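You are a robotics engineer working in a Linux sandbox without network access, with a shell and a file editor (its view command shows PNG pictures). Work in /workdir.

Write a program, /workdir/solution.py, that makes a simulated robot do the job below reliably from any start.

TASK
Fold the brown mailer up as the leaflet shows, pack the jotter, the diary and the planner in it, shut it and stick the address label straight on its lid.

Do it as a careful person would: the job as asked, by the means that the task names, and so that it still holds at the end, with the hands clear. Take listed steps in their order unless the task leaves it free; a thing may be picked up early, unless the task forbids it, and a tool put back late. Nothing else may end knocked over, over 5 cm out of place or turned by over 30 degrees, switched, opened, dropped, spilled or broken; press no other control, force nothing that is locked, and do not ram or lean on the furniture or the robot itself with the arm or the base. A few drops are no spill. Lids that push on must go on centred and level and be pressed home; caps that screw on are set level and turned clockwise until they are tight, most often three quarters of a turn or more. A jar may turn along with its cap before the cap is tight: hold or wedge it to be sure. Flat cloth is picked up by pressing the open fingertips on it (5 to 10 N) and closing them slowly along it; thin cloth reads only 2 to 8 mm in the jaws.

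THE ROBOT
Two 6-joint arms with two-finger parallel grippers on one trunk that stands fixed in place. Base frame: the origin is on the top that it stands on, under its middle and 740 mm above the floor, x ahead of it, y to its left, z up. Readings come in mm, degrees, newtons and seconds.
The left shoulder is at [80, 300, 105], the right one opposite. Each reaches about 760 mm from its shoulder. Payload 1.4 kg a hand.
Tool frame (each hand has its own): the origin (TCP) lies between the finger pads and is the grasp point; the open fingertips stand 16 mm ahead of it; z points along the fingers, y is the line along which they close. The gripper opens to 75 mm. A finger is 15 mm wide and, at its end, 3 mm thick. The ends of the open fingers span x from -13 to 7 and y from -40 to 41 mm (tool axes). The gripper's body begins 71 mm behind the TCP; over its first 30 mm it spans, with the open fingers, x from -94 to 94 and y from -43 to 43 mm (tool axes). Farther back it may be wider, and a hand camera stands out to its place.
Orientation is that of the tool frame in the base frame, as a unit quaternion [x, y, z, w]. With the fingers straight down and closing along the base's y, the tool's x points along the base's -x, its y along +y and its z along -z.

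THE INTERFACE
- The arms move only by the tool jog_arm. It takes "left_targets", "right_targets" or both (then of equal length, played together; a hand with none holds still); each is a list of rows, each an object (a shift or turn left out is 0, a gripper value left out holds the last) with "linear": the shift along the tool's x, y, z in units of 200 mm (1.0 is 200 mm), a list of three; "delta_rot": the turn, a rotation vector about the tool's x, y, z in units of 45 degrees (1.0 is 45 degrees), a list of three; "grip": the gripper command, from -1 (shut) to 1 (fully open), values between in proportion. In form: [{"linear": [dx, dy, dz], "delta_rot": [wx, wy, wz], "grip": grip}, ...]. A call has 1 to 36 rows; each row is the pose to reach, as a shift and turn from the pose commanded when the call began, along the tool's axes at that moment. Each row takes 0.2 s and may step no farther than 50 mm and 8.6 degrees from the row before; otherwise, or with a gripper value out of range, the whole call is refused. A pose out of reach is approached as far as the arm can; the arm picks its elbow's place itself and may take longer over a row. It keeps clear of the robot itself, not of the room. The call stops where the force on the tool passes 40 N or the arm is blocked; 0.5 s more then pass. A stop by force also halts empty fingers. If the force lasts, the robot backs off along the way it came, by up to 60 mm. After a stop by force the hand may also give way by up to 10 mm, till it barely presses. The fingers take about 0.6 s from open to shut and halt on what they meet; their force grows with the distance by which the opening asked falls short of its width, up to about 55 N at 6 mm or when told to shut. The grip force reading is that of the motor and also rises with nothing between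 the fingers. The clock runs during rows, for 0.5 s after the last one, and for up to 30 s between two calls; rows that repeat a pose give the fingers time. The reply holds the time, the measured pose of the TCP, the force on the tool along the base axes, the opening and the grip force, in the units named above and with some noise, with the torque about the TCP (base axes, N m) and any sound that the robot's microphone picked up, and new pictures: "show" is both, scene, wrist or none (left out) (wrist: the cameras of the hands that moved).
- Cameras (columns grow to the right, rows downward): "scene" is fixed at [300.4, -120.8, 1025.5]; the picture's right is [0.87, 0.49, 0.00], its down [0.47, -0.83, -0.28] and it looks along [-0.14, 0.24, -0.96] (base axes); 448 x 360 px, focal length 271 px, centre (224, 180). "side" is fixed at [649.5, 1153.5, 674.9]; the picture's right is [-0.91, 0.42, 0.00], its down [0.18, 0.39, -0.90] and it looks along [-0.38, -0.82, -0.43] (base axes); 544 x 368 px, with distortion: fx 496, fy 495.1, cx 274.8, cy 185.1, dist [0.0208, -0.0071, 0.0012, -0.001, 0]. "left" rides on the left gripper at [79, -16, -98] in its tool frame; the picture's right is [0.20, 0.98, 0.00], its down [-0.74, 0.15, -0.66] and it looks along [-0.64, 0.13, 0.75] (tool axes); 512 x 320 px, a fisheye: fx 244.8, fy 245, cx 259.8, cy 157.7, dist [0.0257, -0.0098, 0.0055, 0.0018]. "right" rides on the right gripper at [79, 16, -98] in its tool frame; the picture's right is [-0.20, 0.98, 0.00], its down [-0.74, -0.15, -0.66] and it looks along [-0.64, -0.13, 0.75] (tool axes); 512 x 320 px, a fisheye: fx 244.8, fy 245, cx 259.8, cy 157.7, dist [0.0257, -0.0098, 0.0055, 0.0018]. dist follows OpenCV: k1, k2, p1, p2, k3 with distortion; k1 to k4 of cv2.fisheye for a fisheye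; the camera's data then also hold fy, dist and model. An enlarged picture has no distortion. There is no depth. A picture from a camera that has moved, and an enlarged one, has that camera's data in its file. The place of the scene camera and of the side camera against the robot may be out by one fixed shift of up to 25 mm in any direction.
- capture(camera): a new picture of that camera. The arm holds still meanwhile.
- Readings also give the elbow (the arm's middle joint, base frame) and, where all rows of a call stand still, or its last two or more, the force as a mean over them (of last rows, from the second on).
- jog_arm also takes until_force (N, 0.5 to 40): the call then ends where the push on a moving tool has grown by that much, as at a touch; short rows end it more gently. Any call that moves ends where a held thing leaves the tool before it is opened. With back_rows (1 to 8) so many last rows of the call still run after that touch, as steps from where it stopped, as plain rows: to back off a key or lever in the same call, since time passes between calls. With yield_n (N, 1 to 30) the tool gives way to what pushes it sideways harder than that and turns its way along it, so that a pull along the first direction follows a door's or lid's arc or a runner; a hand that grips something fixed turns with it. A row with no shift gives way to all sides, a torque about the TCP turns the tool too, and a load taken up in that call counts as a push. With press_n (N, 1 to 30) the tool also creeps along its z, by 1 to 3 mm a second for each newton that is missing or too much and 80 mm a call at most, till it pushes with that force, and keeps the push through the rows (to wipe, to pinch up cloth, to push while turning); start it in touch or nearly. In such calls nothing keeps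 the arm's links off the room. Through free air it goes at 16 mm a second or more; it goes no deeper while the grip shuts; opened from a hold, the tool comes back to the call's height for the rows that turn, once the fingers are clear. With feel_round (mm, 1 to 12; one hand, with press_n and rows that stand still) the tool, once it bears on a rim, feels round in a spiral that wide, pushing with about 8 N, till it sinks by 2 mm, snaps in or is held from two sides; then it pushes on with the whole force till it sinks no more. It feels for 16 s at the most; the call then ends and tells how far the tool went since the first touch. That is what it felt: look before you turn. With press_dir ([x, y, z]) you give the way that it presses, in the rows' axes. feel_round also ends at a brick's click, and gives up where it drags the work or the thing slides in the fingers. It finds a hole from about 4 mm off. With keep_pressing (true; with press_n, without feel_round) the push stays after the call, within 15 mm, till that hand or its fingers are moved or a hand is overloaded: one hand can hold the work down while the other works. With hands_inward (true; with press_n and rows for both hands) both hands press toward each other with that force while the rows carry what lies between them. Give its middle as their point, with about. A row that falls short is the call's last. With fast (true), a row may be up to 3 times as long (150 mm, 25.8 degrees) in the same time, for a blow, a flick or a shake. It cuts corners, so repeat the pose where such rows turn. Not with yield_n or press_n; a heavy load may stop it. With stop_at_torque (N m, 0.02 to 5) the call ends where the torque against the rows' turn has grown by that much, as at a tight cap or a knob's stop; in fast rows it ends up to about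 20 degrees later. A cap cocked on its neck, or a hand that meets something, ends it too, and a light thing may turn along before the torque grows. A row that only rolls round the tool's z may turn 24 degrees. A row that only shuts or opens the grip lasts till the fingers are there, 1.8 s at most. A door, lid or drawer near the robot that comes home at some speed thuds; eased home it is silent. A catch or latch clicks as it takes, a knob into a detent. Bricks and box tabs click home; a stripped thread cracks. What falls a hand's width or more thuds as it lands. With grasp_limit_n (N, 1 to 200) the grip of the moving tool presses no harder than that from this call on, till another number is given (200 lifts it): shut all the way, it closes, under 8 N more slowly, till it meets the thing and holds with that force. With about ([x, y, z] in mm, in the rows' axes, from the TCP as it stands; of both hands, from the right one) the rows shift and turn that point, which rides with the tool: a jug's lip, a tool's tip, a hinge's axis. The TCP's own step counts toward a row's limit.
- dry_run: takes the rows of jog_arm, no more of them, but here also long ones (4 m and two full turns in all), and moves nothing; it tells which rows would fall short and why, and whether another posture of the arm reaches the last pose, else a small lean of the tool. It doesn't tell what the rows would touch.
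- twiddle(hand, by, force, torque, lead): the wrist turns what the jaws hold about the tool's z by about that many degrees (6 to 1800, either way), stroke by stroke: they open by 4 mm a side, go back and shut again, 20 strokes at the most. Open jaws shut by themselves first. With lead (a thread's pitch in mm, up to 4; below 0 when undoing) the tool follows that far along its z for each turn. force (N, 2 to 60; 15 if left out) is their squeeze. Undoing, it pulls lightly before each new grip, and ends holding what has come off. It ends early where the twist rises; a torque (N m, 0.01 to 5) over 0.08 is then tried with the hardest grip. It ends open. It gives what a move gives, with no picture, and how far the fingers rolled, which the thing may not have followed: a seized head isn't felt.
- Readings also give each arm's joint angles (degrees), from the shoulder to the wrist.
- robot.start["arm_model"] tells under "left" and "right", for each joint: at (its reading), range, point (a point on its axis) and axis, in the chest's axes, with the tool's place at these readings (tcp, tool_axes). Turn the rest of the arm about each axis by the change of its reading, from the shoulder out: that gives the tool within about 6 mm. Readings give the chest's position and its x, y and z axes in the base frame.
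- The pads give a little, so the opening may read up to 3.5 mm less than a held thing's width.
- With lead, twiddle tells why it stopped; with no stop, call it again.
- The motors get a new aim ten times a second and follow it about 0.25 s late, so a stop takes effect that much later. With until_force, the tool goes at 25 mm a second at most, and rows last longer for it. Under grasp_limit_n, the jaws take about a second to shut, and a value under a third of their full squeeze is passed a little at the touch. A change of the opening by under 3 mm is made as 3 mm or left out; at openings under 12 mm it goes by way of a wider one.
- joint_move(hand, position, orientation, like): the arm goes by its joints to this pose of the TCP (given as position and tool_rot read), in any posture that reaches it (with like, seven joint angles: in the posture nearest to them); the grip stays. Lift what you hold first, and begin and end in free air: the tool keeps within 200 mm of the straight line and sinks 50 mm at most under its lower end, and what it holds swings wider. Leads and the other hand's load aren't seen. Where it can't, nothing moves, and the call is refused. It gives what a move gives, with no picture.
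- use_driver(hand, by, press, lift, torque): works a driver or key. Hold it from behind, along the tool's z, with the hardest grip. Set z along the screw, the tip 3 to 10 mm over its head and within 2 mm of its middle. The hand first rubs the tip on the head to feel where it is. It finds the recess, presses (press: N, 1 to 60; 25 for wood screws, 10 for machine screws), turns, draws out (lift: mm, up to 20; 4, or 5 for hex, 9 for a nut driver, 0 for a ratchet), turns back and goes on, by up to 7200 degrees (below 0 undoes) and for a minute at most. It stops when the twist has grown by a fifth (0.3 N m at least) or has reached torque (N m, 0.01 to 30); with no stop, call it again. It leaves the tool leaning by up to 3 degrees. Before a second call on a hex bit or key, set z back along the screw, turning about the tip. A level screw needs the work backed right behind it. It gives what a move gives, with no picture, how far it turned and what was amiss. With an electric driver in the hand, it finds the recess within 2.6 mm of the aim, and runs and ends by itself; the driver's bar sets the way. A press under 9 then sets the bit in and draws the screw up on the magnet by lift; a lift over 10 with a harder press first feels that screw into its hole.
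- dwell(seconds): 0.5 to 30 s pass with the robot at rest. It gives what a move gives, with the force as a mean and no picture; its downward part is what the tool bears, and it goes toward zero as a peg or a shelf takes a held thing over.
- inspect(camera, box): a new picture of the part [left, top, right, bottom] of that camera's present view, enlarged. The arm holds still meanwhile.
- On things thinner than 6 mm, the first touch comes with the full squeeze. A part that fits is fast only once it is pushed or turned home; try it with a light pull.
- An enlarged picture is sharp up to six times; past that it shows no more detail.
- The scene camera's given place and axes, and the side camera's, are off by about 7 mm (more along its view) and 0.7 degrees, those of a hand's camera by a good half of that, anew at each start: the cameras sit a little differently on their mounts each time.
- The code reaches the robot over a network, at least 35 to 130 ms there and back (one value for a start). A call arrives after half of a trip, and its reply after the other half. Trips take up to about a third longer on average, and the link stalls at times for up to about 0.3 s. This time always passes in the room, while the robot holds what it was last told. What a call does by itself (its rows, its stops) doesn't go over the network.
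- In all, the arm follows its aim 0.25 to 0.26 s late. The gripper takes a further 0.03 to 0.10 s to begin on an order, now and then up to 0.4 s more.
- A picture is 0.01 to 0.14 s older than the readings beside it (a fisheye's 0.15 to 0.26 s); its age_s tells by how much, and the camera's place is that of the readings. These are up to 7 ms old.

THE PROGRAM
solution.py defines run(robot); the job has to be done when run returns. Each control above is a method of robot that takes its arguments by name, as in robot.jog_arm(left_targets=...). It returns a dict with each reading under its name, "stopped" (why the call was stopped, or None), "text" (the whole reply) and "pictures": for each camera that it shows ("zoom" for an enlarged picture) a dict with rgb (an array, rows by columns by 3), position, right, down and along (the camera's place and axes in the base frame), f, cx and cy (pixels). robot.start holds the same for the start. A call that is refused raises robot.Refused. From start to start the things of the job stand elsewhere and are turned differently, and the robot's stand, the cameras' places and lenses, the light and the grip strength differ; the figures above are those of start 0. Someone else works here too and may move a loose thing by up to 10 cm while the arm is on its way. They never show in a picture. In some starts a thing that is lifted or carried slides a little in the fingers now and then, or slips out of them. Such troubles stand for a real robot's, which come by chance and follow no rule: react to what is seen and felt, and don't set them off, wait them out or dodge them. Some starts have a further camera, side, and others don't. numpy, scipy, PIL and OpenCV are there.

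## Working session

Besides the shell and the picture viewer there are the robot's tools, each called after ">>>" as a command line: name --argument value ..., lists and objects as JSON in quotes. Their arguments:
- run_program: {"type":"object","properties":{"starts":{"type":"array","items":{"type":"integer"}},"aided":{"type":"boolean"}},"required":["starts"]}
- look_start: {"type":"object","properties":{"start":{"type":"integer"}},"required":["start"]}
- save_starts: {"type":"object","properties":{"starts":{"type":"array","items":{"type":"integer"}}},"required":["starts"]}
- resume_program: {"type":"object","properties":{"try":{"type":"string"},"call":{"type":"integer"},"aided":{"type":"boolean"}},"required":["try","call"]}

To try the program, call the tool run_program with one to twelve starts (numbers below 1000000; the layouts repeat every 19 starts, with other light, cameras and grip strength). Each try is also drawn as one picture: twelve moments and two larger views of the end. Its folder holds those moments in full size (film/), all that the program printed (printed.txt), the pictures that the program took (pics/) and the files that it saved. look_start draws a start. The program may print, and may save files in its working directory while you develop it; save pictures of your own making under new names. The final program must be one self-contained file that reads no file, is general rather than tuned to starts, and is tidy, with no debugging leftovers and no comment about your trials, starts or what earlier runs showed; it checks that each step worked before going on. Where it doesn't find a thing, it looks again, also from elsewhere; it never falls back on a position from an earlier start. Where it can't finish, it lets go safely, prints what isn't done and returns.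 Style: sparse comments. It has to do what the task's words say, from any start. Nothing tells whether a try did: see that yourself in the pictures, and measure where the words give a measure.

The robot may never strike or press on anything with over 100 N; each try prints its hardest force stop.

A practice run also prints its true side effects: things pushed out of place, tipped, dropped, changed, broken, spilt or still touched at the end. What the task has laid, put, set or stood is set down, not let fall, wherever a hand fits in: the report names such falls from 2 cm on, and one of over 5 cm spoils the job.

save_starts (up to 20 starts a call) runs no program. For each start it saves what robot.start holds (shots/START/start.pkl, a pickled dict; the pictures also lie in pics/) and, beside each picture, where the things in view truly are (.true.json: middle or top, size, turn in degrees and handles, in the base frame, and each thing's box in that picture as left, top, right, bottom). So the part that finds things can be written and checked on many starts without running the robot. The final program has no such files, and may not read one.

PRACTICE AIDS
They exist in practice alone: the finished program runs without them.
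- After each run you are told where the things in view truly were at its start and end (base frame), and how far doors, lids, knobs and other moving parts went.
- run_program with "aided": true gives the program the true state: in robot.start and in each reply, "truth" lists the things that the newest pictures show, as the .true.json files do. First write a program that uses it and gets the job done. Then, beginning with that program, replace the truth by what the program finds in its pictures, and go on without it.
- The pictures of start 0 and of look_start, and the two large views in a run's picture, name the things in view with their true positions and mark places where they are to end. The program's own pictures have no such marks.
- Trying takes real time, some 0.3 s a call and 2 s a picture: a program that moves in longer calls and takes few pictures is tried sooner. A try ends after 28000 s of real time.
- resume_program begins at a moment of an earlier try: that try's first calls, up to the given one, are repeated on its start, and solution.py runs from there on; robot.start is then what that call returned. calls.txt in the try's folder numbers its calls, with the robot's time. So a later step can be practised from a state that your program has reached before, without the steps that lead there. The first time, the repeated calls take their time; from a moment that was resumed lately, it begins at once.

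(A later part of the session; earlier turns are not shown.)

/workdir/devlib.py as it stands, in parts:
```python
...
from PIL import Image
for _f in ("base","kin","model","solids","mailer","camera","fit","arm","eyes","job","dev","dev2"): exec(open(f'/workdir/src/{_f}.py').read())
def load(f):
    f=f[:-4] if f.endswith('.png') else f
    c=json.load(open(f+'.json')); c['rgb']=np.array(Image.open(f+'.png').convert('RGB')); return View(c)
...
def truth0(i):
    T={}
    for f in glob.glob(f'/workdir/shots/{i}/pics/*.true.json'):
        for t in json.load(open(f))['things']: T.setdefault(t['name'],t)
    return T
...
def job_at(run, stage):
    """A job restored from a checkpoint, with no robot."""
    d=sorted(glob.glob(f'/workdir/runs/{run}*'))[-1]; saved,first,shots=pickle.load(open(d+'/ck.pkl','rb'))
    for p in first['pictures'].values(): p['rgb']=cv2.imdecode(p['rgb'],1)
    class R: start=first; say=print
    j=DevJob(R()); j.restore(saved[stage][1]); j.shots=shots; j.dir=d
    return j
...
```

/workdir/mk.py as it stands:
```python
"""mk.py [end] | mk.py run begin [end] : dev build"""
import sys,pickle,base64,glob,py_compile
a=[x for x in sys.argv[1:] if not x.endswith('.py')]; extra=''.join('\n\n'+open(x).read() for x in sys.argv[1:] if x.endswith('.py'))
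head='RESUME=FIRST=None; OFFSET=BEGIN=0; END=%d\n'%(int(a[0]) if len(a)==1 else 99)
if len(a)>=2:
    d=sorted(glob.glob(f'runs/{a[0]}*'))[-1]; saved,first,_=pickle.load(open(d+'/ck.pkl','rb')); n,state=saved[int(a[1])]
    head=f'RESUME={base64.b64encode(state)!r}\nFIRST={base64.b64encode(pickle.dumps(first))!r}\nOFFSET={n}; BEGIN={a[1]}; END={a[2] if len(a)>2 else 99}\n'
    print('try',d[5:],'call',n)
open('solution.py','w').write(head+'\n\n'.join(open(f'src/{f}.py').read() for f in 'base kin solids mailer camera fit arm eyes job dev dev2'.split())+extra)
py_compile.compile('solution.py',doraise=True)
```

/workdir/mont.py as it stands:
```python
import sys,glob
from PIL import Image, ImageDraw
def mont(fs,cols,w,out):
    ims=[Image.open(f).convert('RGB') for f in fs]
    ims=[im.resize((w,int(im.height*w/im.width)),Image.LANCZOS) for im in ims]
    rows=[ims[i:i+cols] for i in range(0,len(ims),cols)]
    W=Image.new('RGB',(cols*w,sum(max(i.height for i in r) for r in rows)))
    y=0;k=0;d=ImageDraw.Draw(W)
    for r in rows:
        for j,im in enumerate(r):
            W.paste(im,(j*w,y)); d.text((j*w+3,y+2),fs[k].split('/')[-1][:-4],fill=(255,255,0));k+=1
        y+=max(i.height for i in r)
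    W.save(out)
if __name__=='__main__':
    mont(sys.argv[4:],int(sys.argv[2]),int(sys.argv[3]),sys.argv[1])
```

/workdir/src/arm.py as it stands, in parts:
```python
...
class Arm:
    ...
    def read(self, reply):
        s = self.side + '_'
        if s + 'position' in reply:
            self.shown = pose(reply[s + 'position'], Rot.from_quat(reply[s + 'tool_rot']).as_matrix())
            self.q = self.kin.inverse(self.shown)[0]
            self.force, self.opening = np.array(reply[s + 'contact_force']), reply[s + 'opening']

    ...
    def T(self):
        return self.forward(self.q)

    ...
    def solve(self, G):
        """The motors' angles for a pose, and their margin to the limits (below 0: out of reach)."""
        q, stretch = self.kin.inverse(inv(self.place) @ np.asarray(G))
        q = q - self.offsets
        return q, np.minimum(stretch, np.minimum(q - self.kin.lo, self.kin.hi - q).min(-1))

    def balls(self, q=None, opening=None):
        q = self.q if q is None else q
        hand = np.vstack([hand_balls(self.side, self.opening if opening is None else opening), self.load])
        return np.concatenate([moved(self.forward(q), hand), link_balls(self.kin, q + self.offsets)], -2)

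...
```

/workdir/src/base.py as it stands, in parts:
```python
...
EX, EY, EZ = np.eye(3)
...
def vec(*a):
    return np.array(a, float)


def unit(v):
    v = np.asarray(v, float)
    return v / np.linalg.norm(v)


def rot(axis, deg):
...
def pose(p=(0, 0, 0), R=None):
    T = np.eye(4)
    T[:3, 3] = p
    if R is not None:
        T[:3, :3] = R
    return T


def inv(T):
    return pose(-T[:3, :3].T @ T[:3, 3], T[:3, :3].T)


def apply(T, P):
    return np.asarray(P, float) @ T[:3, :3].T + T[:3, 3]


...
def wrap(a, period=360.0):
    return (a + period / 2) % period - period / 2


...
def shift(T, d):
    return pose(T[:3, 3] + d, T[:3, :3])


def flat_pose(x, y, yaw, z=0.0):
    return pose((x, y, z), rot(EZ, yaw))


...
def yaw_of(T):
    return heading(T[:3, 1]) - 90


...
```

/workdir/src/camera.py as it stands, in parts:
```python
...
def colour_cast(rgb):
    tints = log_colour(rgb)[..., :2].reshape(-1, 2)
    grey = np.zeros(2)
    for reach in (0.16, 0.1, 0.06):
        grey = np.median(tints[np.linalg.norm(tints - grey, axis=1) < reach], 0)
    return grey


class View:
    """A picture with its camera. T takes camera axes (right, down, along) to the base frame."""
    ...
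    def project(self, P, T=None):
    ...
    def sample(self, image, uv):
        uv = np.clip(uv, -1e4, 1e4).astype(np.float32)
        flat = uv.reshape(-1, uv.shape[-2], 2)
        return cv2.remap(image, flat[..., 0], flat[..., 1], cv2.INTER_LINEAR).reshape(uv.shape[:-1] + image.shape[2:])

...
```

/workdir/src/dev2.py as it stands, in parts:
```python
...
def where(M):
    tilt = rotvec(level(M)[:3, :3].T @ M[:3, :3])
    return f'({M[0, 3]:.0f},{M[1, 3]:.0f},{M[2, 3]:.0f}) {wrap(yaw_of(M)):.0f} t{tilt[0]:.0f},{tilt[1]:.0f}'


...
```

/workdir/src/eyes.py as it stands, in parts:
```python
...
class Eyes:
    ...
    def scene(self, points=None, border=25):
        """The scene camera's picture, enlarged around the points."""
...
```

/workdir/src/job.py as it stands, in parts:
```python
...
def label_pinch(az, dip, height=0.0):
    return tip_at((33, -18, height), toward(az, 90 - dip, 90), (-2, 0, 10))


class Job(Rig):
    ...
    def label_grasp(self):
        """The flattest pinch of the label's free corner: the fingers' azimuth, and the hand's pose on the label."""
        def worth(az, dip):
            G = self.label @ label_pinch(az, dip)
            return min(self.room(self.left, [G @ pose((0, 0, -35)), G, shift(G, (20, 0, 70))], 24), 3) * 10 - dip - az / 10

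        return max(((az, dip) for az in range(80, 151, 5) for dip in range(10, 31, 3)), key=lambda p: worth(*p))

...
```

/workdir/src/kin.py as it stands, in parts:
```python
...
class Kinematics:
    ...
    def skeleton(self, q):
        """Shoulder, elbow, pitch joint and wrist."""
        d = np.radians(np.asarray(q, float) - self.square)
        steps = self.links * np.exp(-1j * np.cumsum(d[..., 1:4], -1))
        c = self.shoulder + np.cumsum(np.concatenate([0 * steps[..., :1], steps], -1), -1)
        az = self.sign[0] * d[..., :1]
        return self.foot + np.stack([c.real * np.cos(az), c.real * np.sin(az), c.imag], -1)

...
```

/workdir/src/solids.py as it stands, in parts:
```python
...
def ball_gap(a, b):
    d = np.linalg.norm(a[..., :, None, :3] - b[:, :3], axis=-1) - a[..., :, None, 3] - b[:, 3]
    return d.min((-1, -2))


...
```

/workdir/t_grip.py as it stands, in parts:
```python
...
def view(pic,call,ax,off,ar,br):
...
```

```bash
cd /workdir && cat > /tmp/s1.py <<'E'
from devlib import *
j=job_at('058_start8',1)
log=pickle.load(open(j.dir+'/log.pkl','rb'))
for n in (53,54,55,56):
    r=log[n][2]
    if 'right_position' in r:
        j.right.read(r); a=j.right
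        b=a.balls(); h=b[:-15]
        print(n,log[n][0],a.q,a.T[:3,3],a.T[:3,0],a.T[:3,2])
        sk=a.kin.skeleton(a.q); print('   skel',sk.ravel())
        t=np.linspace(0,1,20)[:,None]; up=np.c_[sk[0]+t*(sk[1]-sk[0]),np.zeros(20)]
        d=np.linalg.norm(h[:,None,:3]-up[:,:3],axis=-1)-h[:,3:]; i,k=np.unravel_index(d.argmin(),d.shape)
        print('   upper arm axis',d.min().round(),i,k,'column',ball_gap(h,j.columns['right']).round(), 'pole',(np.hypot(b[:,0],b[:,1])-b[:,3]).min().round(), (np.hypot(b[:,0],b[:,1])-b[:,3]).argmin(),len(h))
print(log[56][2]['text'][:1500])
j.label=j.gauge@flat_pose(156,511,1,75)
G=j.label@label_pinch(*j.label_grasp()); print(j.label_grasp())
for back,up in ((0,0),(20,30),(20,50),(20,70),(0,70),(35,70)):
    print(back,up,j.left.solve(shift(G@pose((0,0,-back)),(0,0,up))))
E
python3 - < /tmp/s1.py; grep -h "would meet" runs/*/log.txt | grep -o "would meet [a-z' ]*" | sort | uniq -c
```

```text
54 jog_arm [116.5 -20.6 129.2  70.5  91.2 -28.9] [  15.8 -155.2   85.2] [ 0.8 -0.5 -0. ] [-0. -0. -1.]
   skel [  51.3 -282.1  104.9   92.8 -365.3  352.   -19.4 -140.4  330.7  -19.9 -139.4  256.7]
   upper arm axis 73.0 31 5 column 46.0 pole 52.0 14 32
56 jog_arm [105.6 -18.4 134.6  70.1  85.3 -32.6] [  35.6 -176.8   60.4] [ 0.8 -0.6  0. ] [-0.1 -0.1 -1. ]
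   skel [  54.8 -280.7  104.9   77.2 -360.9  355.5   11.  -123.7  300.9   13.2 -131.6  227.3]
   upper arm axis 60.0 31 4 column 27.0 pole 59.0 14 32
clock: 130.6
left_position: [468.7, 538.4, 189.6]
left_tool_rot: [-0.243, 0.922, 0.079, 0.29]
left_contact_force: [-0.4, -0.9, 0.9]
left_torque: [0.01, 0.04, -0.04]
left_opening: 75.0
left_grip_force: 0.1
left_joint angles: [-30.3, 24.1, 0.0, 64.6, 56.3, 89.8, -0.7]
left_elbow: [170.0, 364.1, 346.2]
right_position: [37.7, -182.3, 64.8]
right_tool_rot: [0.931, -0.358, 0.0, 0.069]
right_contact_force: [1.4, -1.9, -2.1]
right_torque: [0.02, 0.05, 0.02]
right_opening: 75.0
right_grip_force: 0.0
right_joint angles: [105.5, -18.4, 0.0, 134.7, 70.1, 85.2, -32.8]
right_elbow: [77.0, -360.9, 355.9]
right hand out of reach, approached as far as the arm can: row 7 (row 7: the arm would meet the robot's body; short by 8.0 mm and 3.0 degrees)
right joints allow a turn about the tool's z of: [10.0, 0.0]
chest position: [0.2, -0.0, 104.9]
chest axes: [[1.0, 0.0, 0.0], [0.0, 1.0, 0.0], [0.0, 0.0, 1.0]]
(105, 10)
0 0 (array([-10.4,  12.8, 139.2,  55.9, 168.8,  28.7]), np.float64(9.155491572756574))
20 30 (array([ -5. ,  13.2, 132.6,  79.9, 165.4,  47. ]), np.float64(8.107909334165399))
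20 50 (array([ -5. ,  10.1, 130.6,  85. , 165.4,  47.1]), np.float64(3.033598554110867))
20 70 (array([ -5. ,   7.5, 128.3,  90. , 165.4,  47.1]), np.float64(-1.988482041830082))
0 70 (array([-10.3,   1.9, 131.5,  74.8, 168.8,  29.1]), np.float64(9.204464926517545))
35 70 (array([ -1.2,  10.1, 126.7,  96.9, 162.3,  55.4]), np.float64(-8.936869442112439))
      3 would meet the other arm
     17 would meet the robot's body
```

```bash
cd /workdir && cat > /tmp/s1.py <<'E'
from devlib import *
j=job_at('058_start8',1)
ok=[]
for f in sorted(glob.glob('runs/*/log.pkl')):
    try: log=pickle.load(open(f,'rb'))
    except Exception: continue
    last=None
    for n,e in enumerate(log):
        r=e[2]
        if 'right_position' not in r: continue
        for a in j.arms:
            a.read(r); a.offsets*=0; a.place=np.eye(4)
            b=a.balls(); h=b[:-15]; sk=a.kin.skeleton(a.q)
            t=np.linspace(0,1,20)[:,None]; up=sk[0]+t*(sk[1]-sk[0])
            d=np.linalg.norm(h[:,None,:3]-up,axis=-1)-h[:,3:]; i,k=np.unravel_index(d.argmin(),d.shape)
            col=np.linalg.norm(h[:,None,:3]-j.columns[a.side][:,:3],axis=-1)-h[:,3:]
            po=np.hypot(b[:,0],b[:,1])-b[:,3]
            row=(round(d.min()),int(i),int(k),round(col.min()),int(col.min(1).argmin()),round(po.min()),int(po.argmin()),round(b[po.argmin(),2]))
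            bad=[v for k_,v in r.items() if k_.startswith(a.side+' hand out') and "robot's body" in str(v)]
            if bad and row!=last: print(f[5:16],n,a.side,'upper',row[:3],'col',row[3:5],'pole',row[5:],a.q); last=row
            elif not bad: ok.append(row)
ok=np.array(ok)
for c in (0,3,5): print(np.unique(ok[ok[:,c].argsort()[:12]],axis=0)[:6].tolist())
E
python3 - < /tmp/s1.py
```

```text
015_start9/ 55 left upper (44, 28, 0) col (63, 28) pole (235, 31, 119) [ 20.7 -63.2 171.5  29.  108.2 108.7]
019_start9/ 10 right upper (165, 28, 2) col (188, 28) pole (28, 17, 93) [100.7  -3.3 163.  -58.1 136.3 -85.1]
019_start9/ 12 right upper (167, 28, 3) col (191, 28) pole (35, 27, 125) [ 98.9   3.7 162.9 -65.3 134.6 -86. ]
024_start10 16 left upper (31, 31, 6) col (85, 0) pole (256, 37, 361) [ -6.3 -13.7 133.7  75.7  75.3  -1.7]
024_start10 30 left upper (29, 31, 6) col (81, 31) pole (149, 14, 199) [ 70.3 -40.2 130.4  77.6 108.7   7.8]
024_start10 31 left upper (29, 31, 6) col (80, 31) pole (148, 14, 199) [ 71.  -40.5 130.6  77.5 109.    7.9]
024_start10 33 left upper (29, 31, 6) col (81, 31) pole (148, 14, 198) [ 70.9 -39.9 130.5  77.6 109.1   7.8]
034_start1/ 58 right upper (42, 28, 0) col (59, 28) pole (138, 13, 135) [ 61.5 -82.9 170.8  32.4  63.2 -77.1]
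044_start1/ 10 left upper (44, 31, 0) col (63, 31) pole (187, 22, 126) [ 50.1 -24.2 139.2  49.2  89.    2.7]
058_start8/ 56 right upper (52, 31, 4) col (84, 31) pole (65, 14, 125) [105.6 -18.4 134.6  70.1  85.3 -32.6]
[[37, 31, 5, 85, 31, 171, 18, 147], [44, 28, 0, 63, 28, 235, 31, 119], [44, 31, 0, 63, 31, 188, 22, 126], [46, 28, 0, 66, 28, 238, 31, 116], [47, 28, 0, 66, 28, 237, 31, 127], [47, 31, 5, 95, 31, 263, 37, 367]]
[[37, 31, 5, 85, 31, 171, 18, 147], [44, 28, 0, 63, 28, 235, 31, 119], [44, 31, 0, 63, 31, 188, 22, 126], [46, 28, 0, 66, 28, 238, 31, 116], [47, 28, 0, 66, 28, 237, 31, 127], [48, 28, 0, 68, 28, 242, 31, 125]]
[[141, 28, 0, 160, 28, 46, 25, 159], [141, 28, 0, 160, 28, 46, 25, 162], [142, 28, 0, 162, 28, 38, 25, 150], [154, 31, 0, 168, 31, 21, 17, 171], [157, 31, 0, 171, 31, 20, 17, 171], [157, 31, 0, 171, 31, 23, 17, 174]]
```

```bash
cd /workdir && python3 mont.py v/a.png 4 500 $(ls runs/058_start8/pics/*.png | tail -7) $(ls runs/058_start13/pics/*.png | tail -7)
```

```text
(no output)
```

View /workdir/v/a.png

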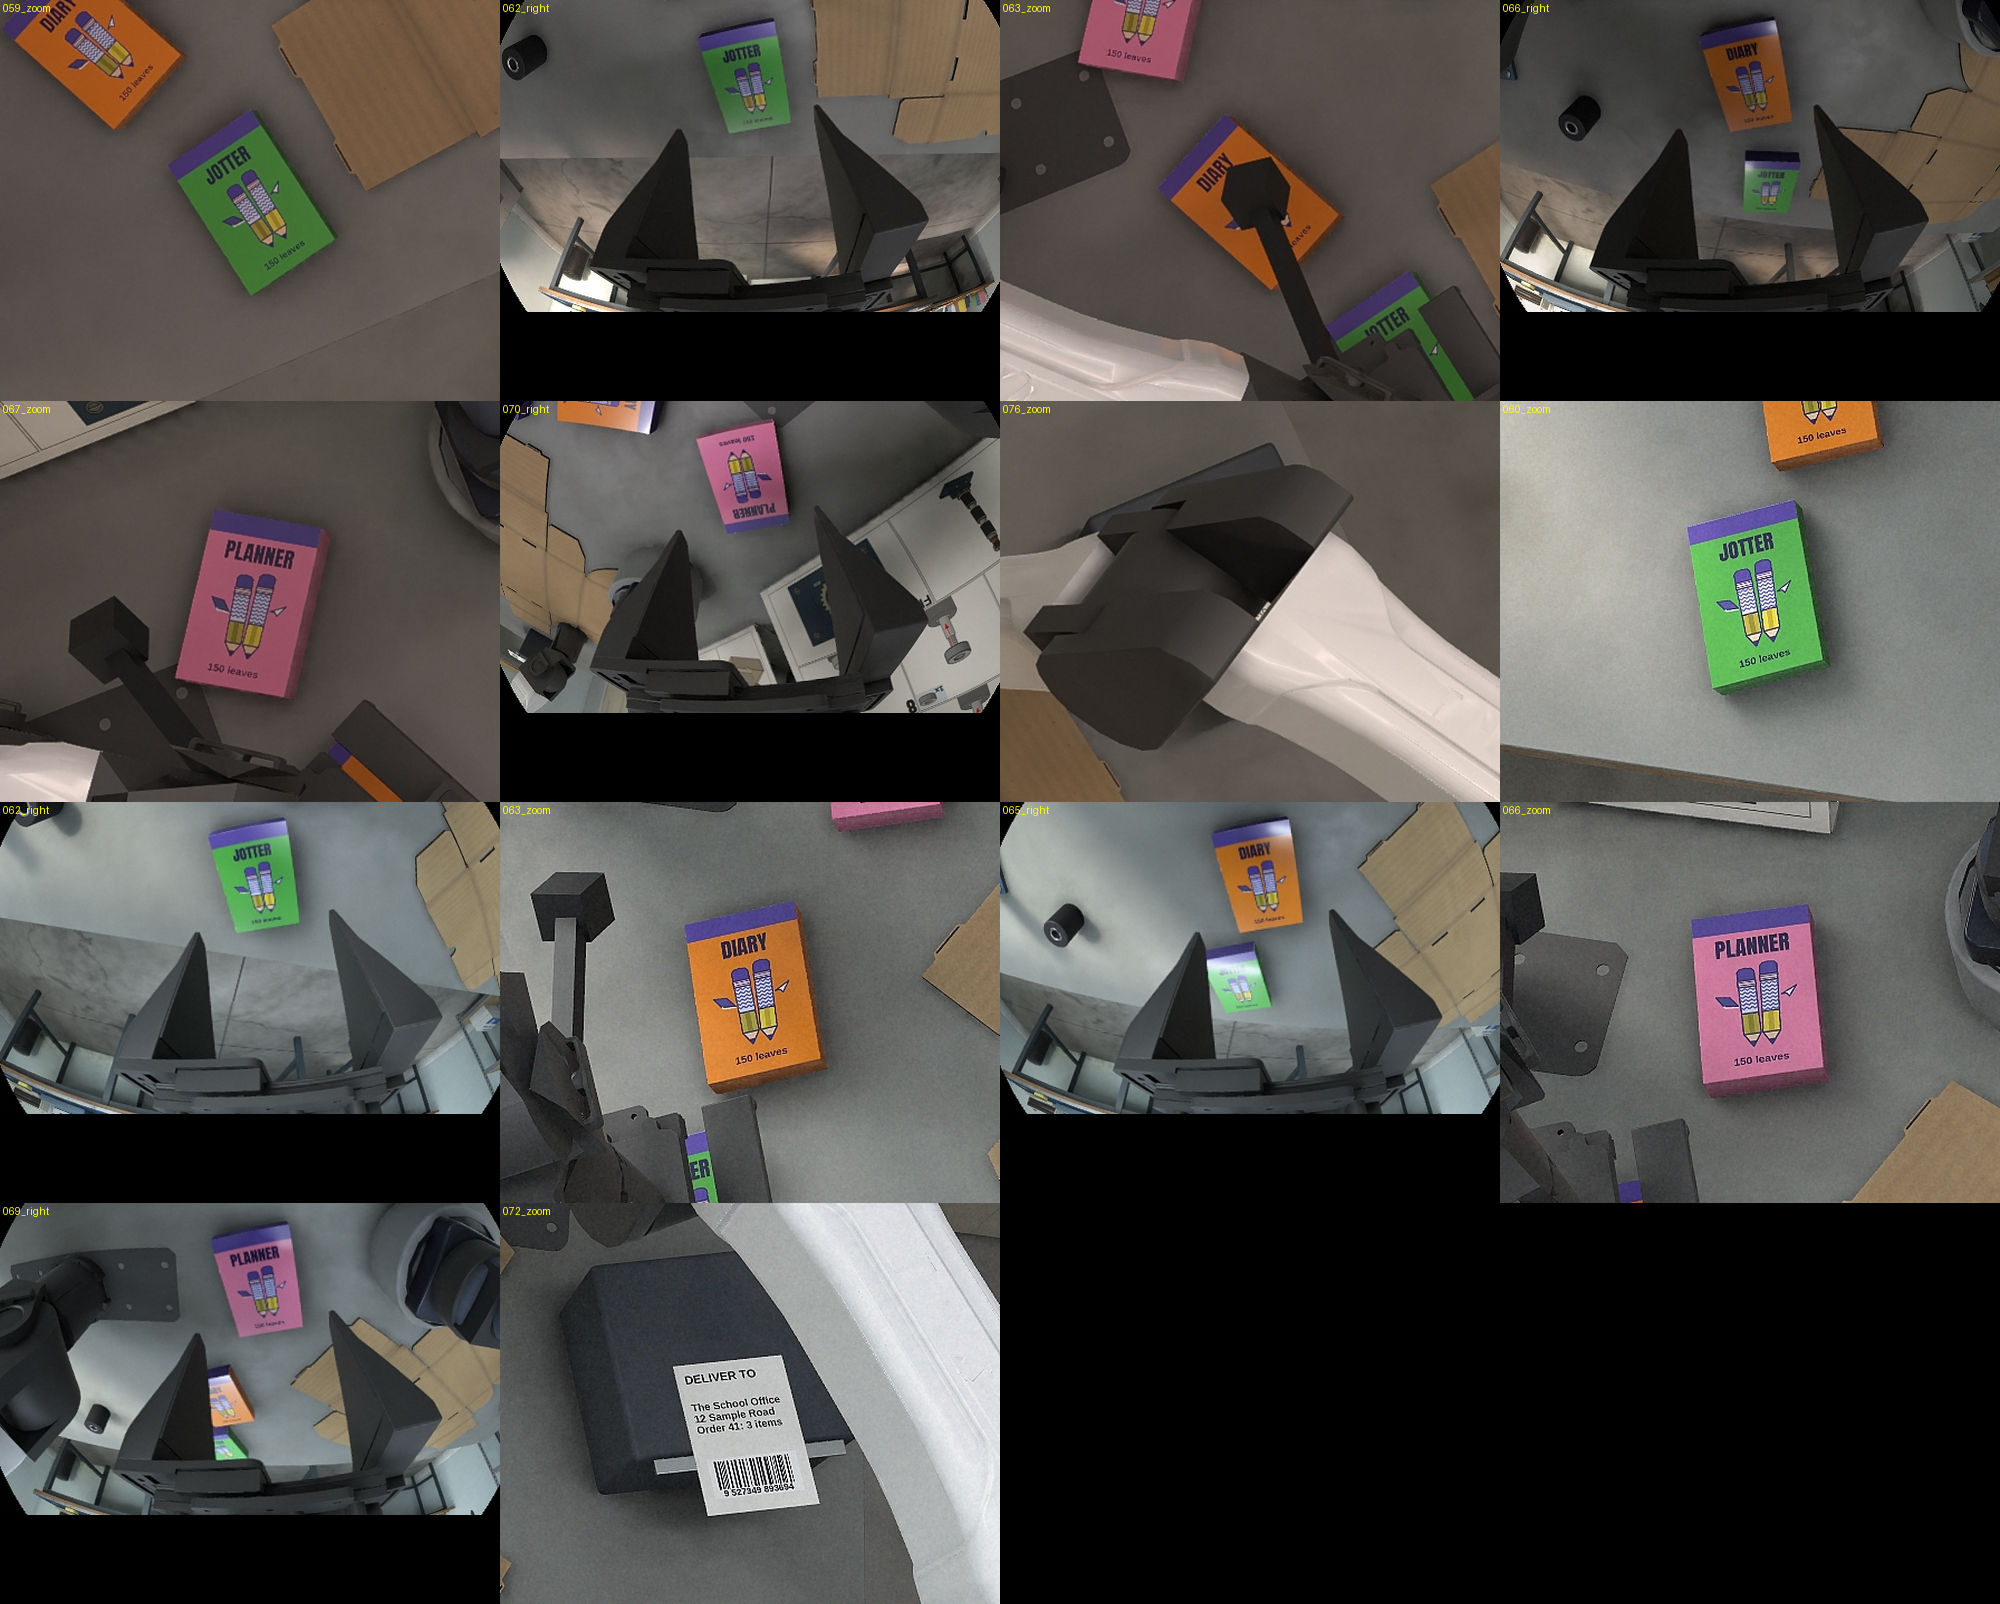

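```bash
cd /workdir && cat > src/match.py <<'E'
BOOK = vec(54, 85, 16)
COVERS = {'jotter': (-0.35, 0.32), 'diary': (0.36, 0.30), 'planner': (0.35, -0.23)}
SPINE = (0.1, -0.4)
LABEL = (-40, 40, -29, 29)
FEEDER = (-103, 14, -59, 59)


def match(view, image, plane, inner, outer, reach, yaws, step):
    """The pose in the plane at which the image is highest in the inner rectangle over the rest of the outer ones."""
    def grid(half):
        t = np.arange(-math.ceil(half / step), math.ceil(half / step) + 1) * float(step)
        return np.stack([*np.meshgrid(t, t, indexing='ij'), np.zeros((len(t), len(t)))], -1)

    def cover(P, x0, x1, y0, y1):
        depth = np.minimum(np.minimum(P[..., 0] - x0, x1 - P[..., 0]), np.minimum(P[..., 1] - y0, y1 - P[..., 1]))
        return np.clip(depth / step + 0.5, 0, 1).astype(np.float32)

    def mean(mask):
        visible = cv2.matchTemplate(seen, mask, cv2.TM_CCORR)
        return cv2.matchTemplate(values, mask, cv2.TM_CCORR) / np.maximum(visible, 1), visible / mask.sum()

    near, places = grid(1.3 * np.abs(outer).max()), grid(reach)
    uv = view.project(apply(plane, grid(near.max() + places.max())))
    seen = view.sample(view.clear, uv)
    values, best = view.sample(np.float32(image), uv) * seen, (-9, None)
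    for yaw in yaws:
        P = near @ rot(EZ, yaw)
        mask = cover(P, *inner)
        (high, a), (low, b) = mean(mask), mean(np.max([cover(P, *r) for r in outer], 0) - mask)
        score = np.where((a > 0.65) & (b > 0.4), high - low, -9)
        at = np.unravel_index(score.argmax(), score.shape)
        if score[at] > best[0]:
            best = score[at], plane @ flat_pose(*places[at][:2], yaw)
    return best


def likeness(view, tint):
    along = view.tint @ np.float32(unit(tint))
    across = np.abs(view.tint @ np.float32(unit(tint)[::-1] * (1, -1)))
    return np.clip(np.minimum((along - 0.18) / 0.12, (0.45 * along - across) / 0.05), 0, 1)


def spot_book(view, name, near, reach):
    """The book's pose within reach of the given one, or None."""
    cover = likeness(view, COVERS[name])
    if name == 'diary':
        cover *= np.clip((view.tint[..., 0] - 0.24) / 0.08, 0, 1)
    image, top = np.maximum(cover, 0.7 * likeness(view, SPINE)), pose((0, 0, 13))
    T = near @ top
    for reach, yaws, step in ((reach, range(0, 180, 10), 4), (8, range(-10, 11, 2), 1.5)):
        score, T = match(view, image, T, (-27, 27, -43, 43), [(-35, 35, -51, 51)], reach, yaws, step)
        spot_book.score = score
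        if score < 0.3:
            return None
    return T @ inv(top)


def spot_label(view, near, reach, turn, outer, contrast):
    """The white label, on its feeder or on whatever else is darker."""
    T = near
    for reach, yaws, step in ((reach, range(-turn, turn + 1, 6), 4), (8, range(-6, 7), 1)):
        score, T = match(view, view.light, T, LABEL, outer + [(-46, 46, -35, 35)], reach, yaws, step)
        spot_label.score = score
        if score < contrast:
            return None
        outer = []
    return T
E
sed -i '1d' src/eyes.py; head -3 src/eyes.py
sed -i "s/camera fit arm eyes/camera fit match arm eyes/" mk.py; sed -i 's/"fit","arm"/"fit","match","arm"/' devlib.py
cat > /tmp/s1.py <<'E'
from devlib import *
import time
stats={k:[] for k in list(COVERS)+['spine','card']}
for i in list(range(19))+list(range(100,119)):
    T=truth0(i); out=[]
    f=glob.glob(f'shots/{i}/pics/*scene.png')[0]; c=json.load(open(f[:-4]+'.json')); c['rgb']=np.array(Image.open(f).convert('RGB')); v=View(c,colour_cast(c['rgb']))
    t0=time.time()
    for k in COVERS:
        B=spot_book(v,k,flat_pose(170,-100,0),350)
        out.append(f"{k[0]} {spot_book.score:.2f} "+('NONE' if B is None else f"{(B[:2,3]-T[k]['centre'][:2]).round()} {wrap(yaw_of(B)-T[k]['yaw'],180):.0f}"))
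        if B is not None:
            P=apply(B,[[(x,y,16) for x in (-20,20) for y in (-22,-10,0,10,22)]]); stats[k].append(np.median(v.sample(v.tint,v.project(P))[0],0))
    L=spot_label(v,flat_pose(190,560,0,75),200,48,[FEEDER],0.3)
    t=T.get('address label')
    out.append(f"L {spot_label.score:.2f} "+('NONE' if L is None else f"{(L[:2,3]-t['centre'][:2]).round()} {wrap(yaw_of(L)-t['yaw']+90):.0f}"))
    print(i,' | '.join(out),round(time.time()-t0,1))
for k in COVERS: print(k,np.percentile(stats[k],[0,50,100],axis=0).round(2).tolist())
E
python3 - < /tmp/s1.py
```

```text
ARM_ERRORS = np.array([1, 1.5, 1.5, 2, 3, 4, 7, 7, 5, 0.5, 0.8, 3, 3, 7, 0.4, 0.4, 0.4])
SCENE_ERRORS = vec(15, 15, 18, 0.7, 0.7, 0.7)

0 j 0.48 [5. 4.] -1 | d 0.55 [ 7. -3.] 2 | p 0.52 [-3. -7.] 3 | L 0.48 [168.  43.] -15 0.3
1 j 0.46 [-8. -0.] -1 | d 0.49 [-19.  -4.] 1 | p 0.55 [-16.  -2.] 0 | L 0.61 [-18.  -5.] -1 0.2
2 j 0.44 [-3. 10.] -90 | d 0.52 [-12.  17.] 1 | p 0.49 [-42.  17.] -89 | L 0.56 [-25.  17.] -1 0.2
3 j 0.45 [12.  3.] 0 | d 0.48 [ 3. -5.] 1 | p 0.51 [ 7. -1.] 0 | L 0.46 [-3. -5.] -2 0.2
4 j 0.45 [15. 18.] -89 | d 0.46 [-4. 12.] -2 | p 0.48 [-4. 16.] -3 | L 0.51 [-36. -76.] -17 0.2
5 j 0.49 [ 18. -20.] -1 | d 0.56 [  7. -23.] -1 | p 0.59 [ 10. -20.] -1 | L 0.59 [ 15. -22.] -2 0.2
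6 j 0.43 [23. 10.] 88 | d 0.54 [ 2. 12.] 0 | p 0.52 [ 6. 14.] -2 | L 0.51 [3. 8.] -2 0.2
7 j 0.44 [11.  8.] 1 | d 0.51 [-1. -0.] 1 | p 0.57 [2. 4.] 1 | L 0.63 [-11.   0.] 1 0.3
8 j 0.47 [28. 12.] 1 | d 0.53 [26. 15.] 2 | p 0.50 [ 4. 24.] 89 | L 0.40 [  98. -118.] 6 0.3
9 j 0.49 [17. 14.] 2 | d 0.55 [ 5. 13.] 2 | p 0.56 [10. 12.] 0 | L 0.61 [-81. -56.] -6 0.2
10 j 0.46 [21. -2.] 0 | d 0.58 [8. 2.] 1 | p 0.56 [10.  2.] -1 | L 0.27 NONE 0.2
11 j 0.47 [27.  6.] 1 | d 0.47 [26.  6.] 1 | p 0.57 [28.  6.] 0 | L 0.42 [-105.  -94.] 19 0.2
12 j 0.44 [-9.  2.] 0 | d 0.55 [-8.  3.] -1 | p 0.57 [-8.  4.] 0 | L 0.73 [-9. -1.] -1 0.2
13 j 0.51 [26. -8.] 0 | d 0.59 [ 26. -11.] 2 | p 0.62 [ 31. -11.] 1 | L 0.74 [ 19. -16.] -1 0.2
14 j 0.44 [ 2. -6.] -87 | d 0.50 [-16.   1.] 1 | p 0.54 [-14.   2.] -2 | L 0.66 [-24.  -4.] 0 0.3
15 j 0.50 [-13. -17.] 0 | d 0.57 [-15. -16.] 0 | p 0.59 [-23. -12.] 0 | L 0.36 [  82. -185.] -5 0.3
16 j 0.45 [16. 19.] 87 | d 0.50 [-5. 15.] 0 | p 0.50 [-24.  19.] 85 | L 0.52 [ 7. 17.] -1 0.2
17 j 0.51 [32. 32.] 1 | d 0.53 [21. 31.] 0 | p 0.56 [25. 33.] -1 | L 0.58 [23. 33.] -2 0.2
18 j 0.44 [ 28. -11.] 0 | d 0.50 [ 20. -16.] 0 | p 0.53 [ 20. -14.] -1 | L 0.60 [ 21. -17.] -1 0.2
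100 j 0.54 [5. 2.] -1 | d 0.60 [7. 2.] -1 | p 0.61 [12.  2.] 1 | L 0.67 [-10. -94.] -32 0.2
101 j 0.44 [-10.  -2.] 0 | d 0.53 [-20.  -6.] 2 | p 0.54 [-18.  -5.] 2 | L 0.56 [-145. -100.] -3 0.2
102 j 0.53 [  5. -14.] -1 | d 0.60 [  8. -14.] -1 | p 0.65 [  7. -11.] -1 | L 0.51 [  65. -161.] -7 0.2
103 j 0.49 [-5. 17.] -1 | d 0.60 [-4. 22.] 0 | p 0.55 [ 2. 25.] -1 | L 0.63 [-1.  5.] -1 0.2
104 j 0.52 [25. 12.] 2 | d 0.54 [25. 10.] 2 | p 0.56 [20. 10.] 2 | L 0.29 NONE 0.2
105 j 0.49 [11.  4.] -2 | d 0.57 [21.  2.] 1 | p 0.58 [15.  6.] -1 | L 0.59 [12. -3.] -2 0.2
106 j 0.44 [13.  4.] 89 | d 0.50 [-5. -9.] 1 | p 0.53 [-1. -8.] -2 | L 0.53 [-4. -7.] -1 0.2
107 j 0.44 [ 8. 18.] 0 | d 0.51 [10. 23.] -1 | p 0.52 [10. 30.] 0 | L 0.69 [10. 17.] -1 0.3
108 j 0.46 [ 32. -14.] -88 | d 0.52 [ 23. -27.] 2 | p 0.49 [ 16. -31.] 1 | L 0.54 [  2. -24.] 0 0.3
109 j 0.49 [ 6. 13.] -1 | d 0.57 [ 8. 13.] 1 | p 0.54 [13. 16.] -2 | L 0.34 [ -93. -110.] 26 0.3
110 j 0.47 [-19. -12.] 0 | d 0.53 [-18. -10.] 0 | p 0.56 [-26.  -7.] 0 | L 0.35 [  52. -249.] -11 0.3
111 j 0.44 [14. -3.] -1 | d 0.50 [16. -7.] 2 | p 0.50 [ 9. -2.] -1 | L 0.52 [ 4. -8.] 0 0.3
112 j 0.49 [-1.  9.] -1 | d 0.50 [-3.  3.] 2 | p 0.48 [-9. 12.] 1 | L 0.31 [-197.  -58.] 47 0.3
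113 j 0.51 [-4.  8.] 2 | d 0.57 [-3.  7.] 0 | p 0.58 [-10.   3.] 1 | L 0.38 [   3. -153.] -56 0.3
114 j 0.46 [ 5. 35.] -1 | d 0.50 [ 7. 29.] 0 | p 0.49 [-25.  30.] 89 | L 0.57 [-8. 33.] -1 0.3
115 j 0.44 [ 16. -14.] 89 | d 0.46 [  6. -24.] 1 | p 0.51 [ -0. -22.] 0 | L 0.65 [ -3. -19.] -1 0.3
116 j 0.43 [23. 12.] 88 | d 0.50 [20. 29.] 1 | p 0.51 [13. 32.] 1 | L 0.52 [ 9. 17.] -1 0.2
117 j 0.44 [  7. -18.] 88 | d 0.51 [-14. -25.] 1 | p 0.50 [-30. -16.] 86 | L 0.59 [-14. -24.] -1 0.2
118 j 0.44 [ 8. -4.] -87 | d 0.48 [-11.   2.] -2 | p 0.49 [-10.   6.] -1 | L 0.62 [-13.  -1.] 0 0.2
jotter [[-0.65, 0.36], [-0.58, 0.6], [-0.36, 0.69]]
diary [[0.43, 0.56], [0.48, 0.69], [0.52, 0.78]]
planner [[0.2, -0.38], [0.46, -0.26], [0.51, -0.22]]
```

```bash
cd /workdir && python3 - <<'E'
s=open('src/match.py').read()
s=s.replace("def match(view, image, plane, inner, outer, reach, yaws, step):","def match(view, image, plane, inner, outer, reach, yaws, step, holes):")
s=s.replace("""    values, best = view.sample(np.float32(image), uv) * seen, (-9, None)
""","""    values = cv2.morphologyEx(view.sample(np.float32(image), uv), cv2.MORPH_CLOSE, np.ones((int(holes / step) | 1,) * 2)) * seen
    best = -9, None
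""")
s=s.replace("51, 51)], reach, yaws, step)","51, 51)], reach, yaws, step, 30)").replace("-35, 35)], reach, yaws, step)","-35, 35)], reach, yaws, step, 10)")
open('src/match.py','w').write(s)
s=open('/tmp/s1.py').read()
s=s.replace("    L=spot_label","""            a,b=[np.median(v.sample(v.tint,v.project(apply(B,[[(x,s*38,16) for x in (-15,-5,5,15)]])))[0],0) for s in (-1,1)]; stats['spine'].append(min(a,b,key=lambda t:t[1])) if k!='planner' else 0
    L=spot_label""").replace("for k in COVERS: print","for k in list(COVERS)+['spine']: print").replace("    print(i,","    if i>=100: print(i,")
open('/tmp/s1.py','w').write(s)
E
python3 - < /tmp/s1.py
```

```text
100 j 0.71 [5. 2.] -1 | d 0.75 [7. 2.] -1 | p 0.64 [10.  2.] -1 | L 0.61 [-10. -94.] -31 0.2
101 j 0.60 [-19.  -8.] 0 | d 0.68 [-21.  -6.] 2 | p 0.54 [-22.  -4.] 2 | L 0.54 [-145. -100.] -4 0.2
102 j 0.69 [  5. -14.] -1 | d 0.77 [  8. -14.] -1 | p 0.70 [  7. -11.] -1 | L 0.48 [  65. -161.] -7 0.2
103 j 0.65 [-5. 17.] -1 | d 0.77 [-4. 22.] 0 | p 0.61 [ 4. 26.] -1 | L 0.62 [-2.  6.] -2 0.2
104 j 0.68 [16. 12.] 2 | d 0.68 [15. 11.] 2 | p 0.62 [20. 10.] 2 | L 0.28 NONE 0.2
105 j 0.67 [10.  3.] 0 | d 0.74 [12.  4.] 1 | p 0.57 [8. 6.] 1 | L 0.59 [11. -3.] -2 0.2
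106 j 0.58 [-3. -3.] -1 | d 0.66 [-5. -9.] 1 | p 0.59 [-1. -6.] -2 | L 0.53 [-4. -7.] -1 0.2
107 j 0.61 [ 9. 18.] -2 | d 0.70 [10. 23.] -1 | p 0.58 [10. 30.] 0 | L 0.69 [10. 17.] -1 0.2
108 j 0.56 [ 21. -33.] 0 | d 0.65 [ 14. -31.] 0 | p 0.57 [ 16. -30.] -1 | L 0.55 [  2. -24.] 0 0.2
109 j 0.65 [ 7. 13.] 1 | d 0.64 [ 7. 13.] 1 | p 0.61 [13. 16.] -2 | L 0.32 [ -96. -108.] 26 0.2
110 j 0.62 [-27.  -8.] 0 | d 0.72 [-29.  -6.] 0 | p 0.61 [-26.  -7.] 0 | L 0.48 [-30.  -9.] 1 0.2
111 j 0.58 [  6. -11.] 1 | d 0.64 [ 4. -7.] 2 | p 0.58 [ 9. -1.] -1 | L 0.52 [ 4. -8.] -1 0.2
112 j 0.59 [-7.  8.] 1 | d 0.63 [-12.   8.] 2 | p 0.55 [-8. 13.] -1 | L 0.30 [-195.  -56.] 42 0.2
113 j 0.64 [-12.   5.] 0 | d 0.72 [-12.   4.] 0 | p 0.61 [-10.   2.] -1 | L 0.37 [   1. -152.] -56 0.2
114 j 0.59 [-0. 27.] -3 | d 0.65 [-4. 29.] 0 | p 0.48 [-9. 25.] -1 | L 0.57 [-8. 33.] -2 0.2
115 j 0.57 [ -1. -20.] 1 | d 0.61 [ -3. -25.] 3 | p 0.59 [ -1. -21.] 0 | L 0.67 [ -3. -19.] -1 0.2
116 j 0.60 [ 7. 19.] 0 | d 0.62 [ 7. 26.] 1 | p 0.49 [ 7. 19.] -5 | L 0.52 [ 9. 17.] -1 0.2
117 j 0.56 [-10. -31.] -2 | d 0.66 [-14. -25.] 3 | p 0.57 [ -9. -19.] -2 | L 0.60 [-14. -24.] -1 0.2
118 j 0.57 [-10.   8.] 1 | d 0.58 [-13.  -1.] 6 | p 0.57 [-9.  7.] -3 | L 0.64 [-13.  -1.] 0 0.2
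jotter [[-0.65, 0.39], [-0.57, 0.59], [-0.36, 0.68]]
diary [[0.43, 0.56], [0.48, 0.68], [0.52, 0.77]]
planner [[0.36, -0.27], [0.45, -0.25], [0.51, -0.19]]
spine [[-0.26, -0.5], [0.08, -0.4], [0.34, -0.1]]
```

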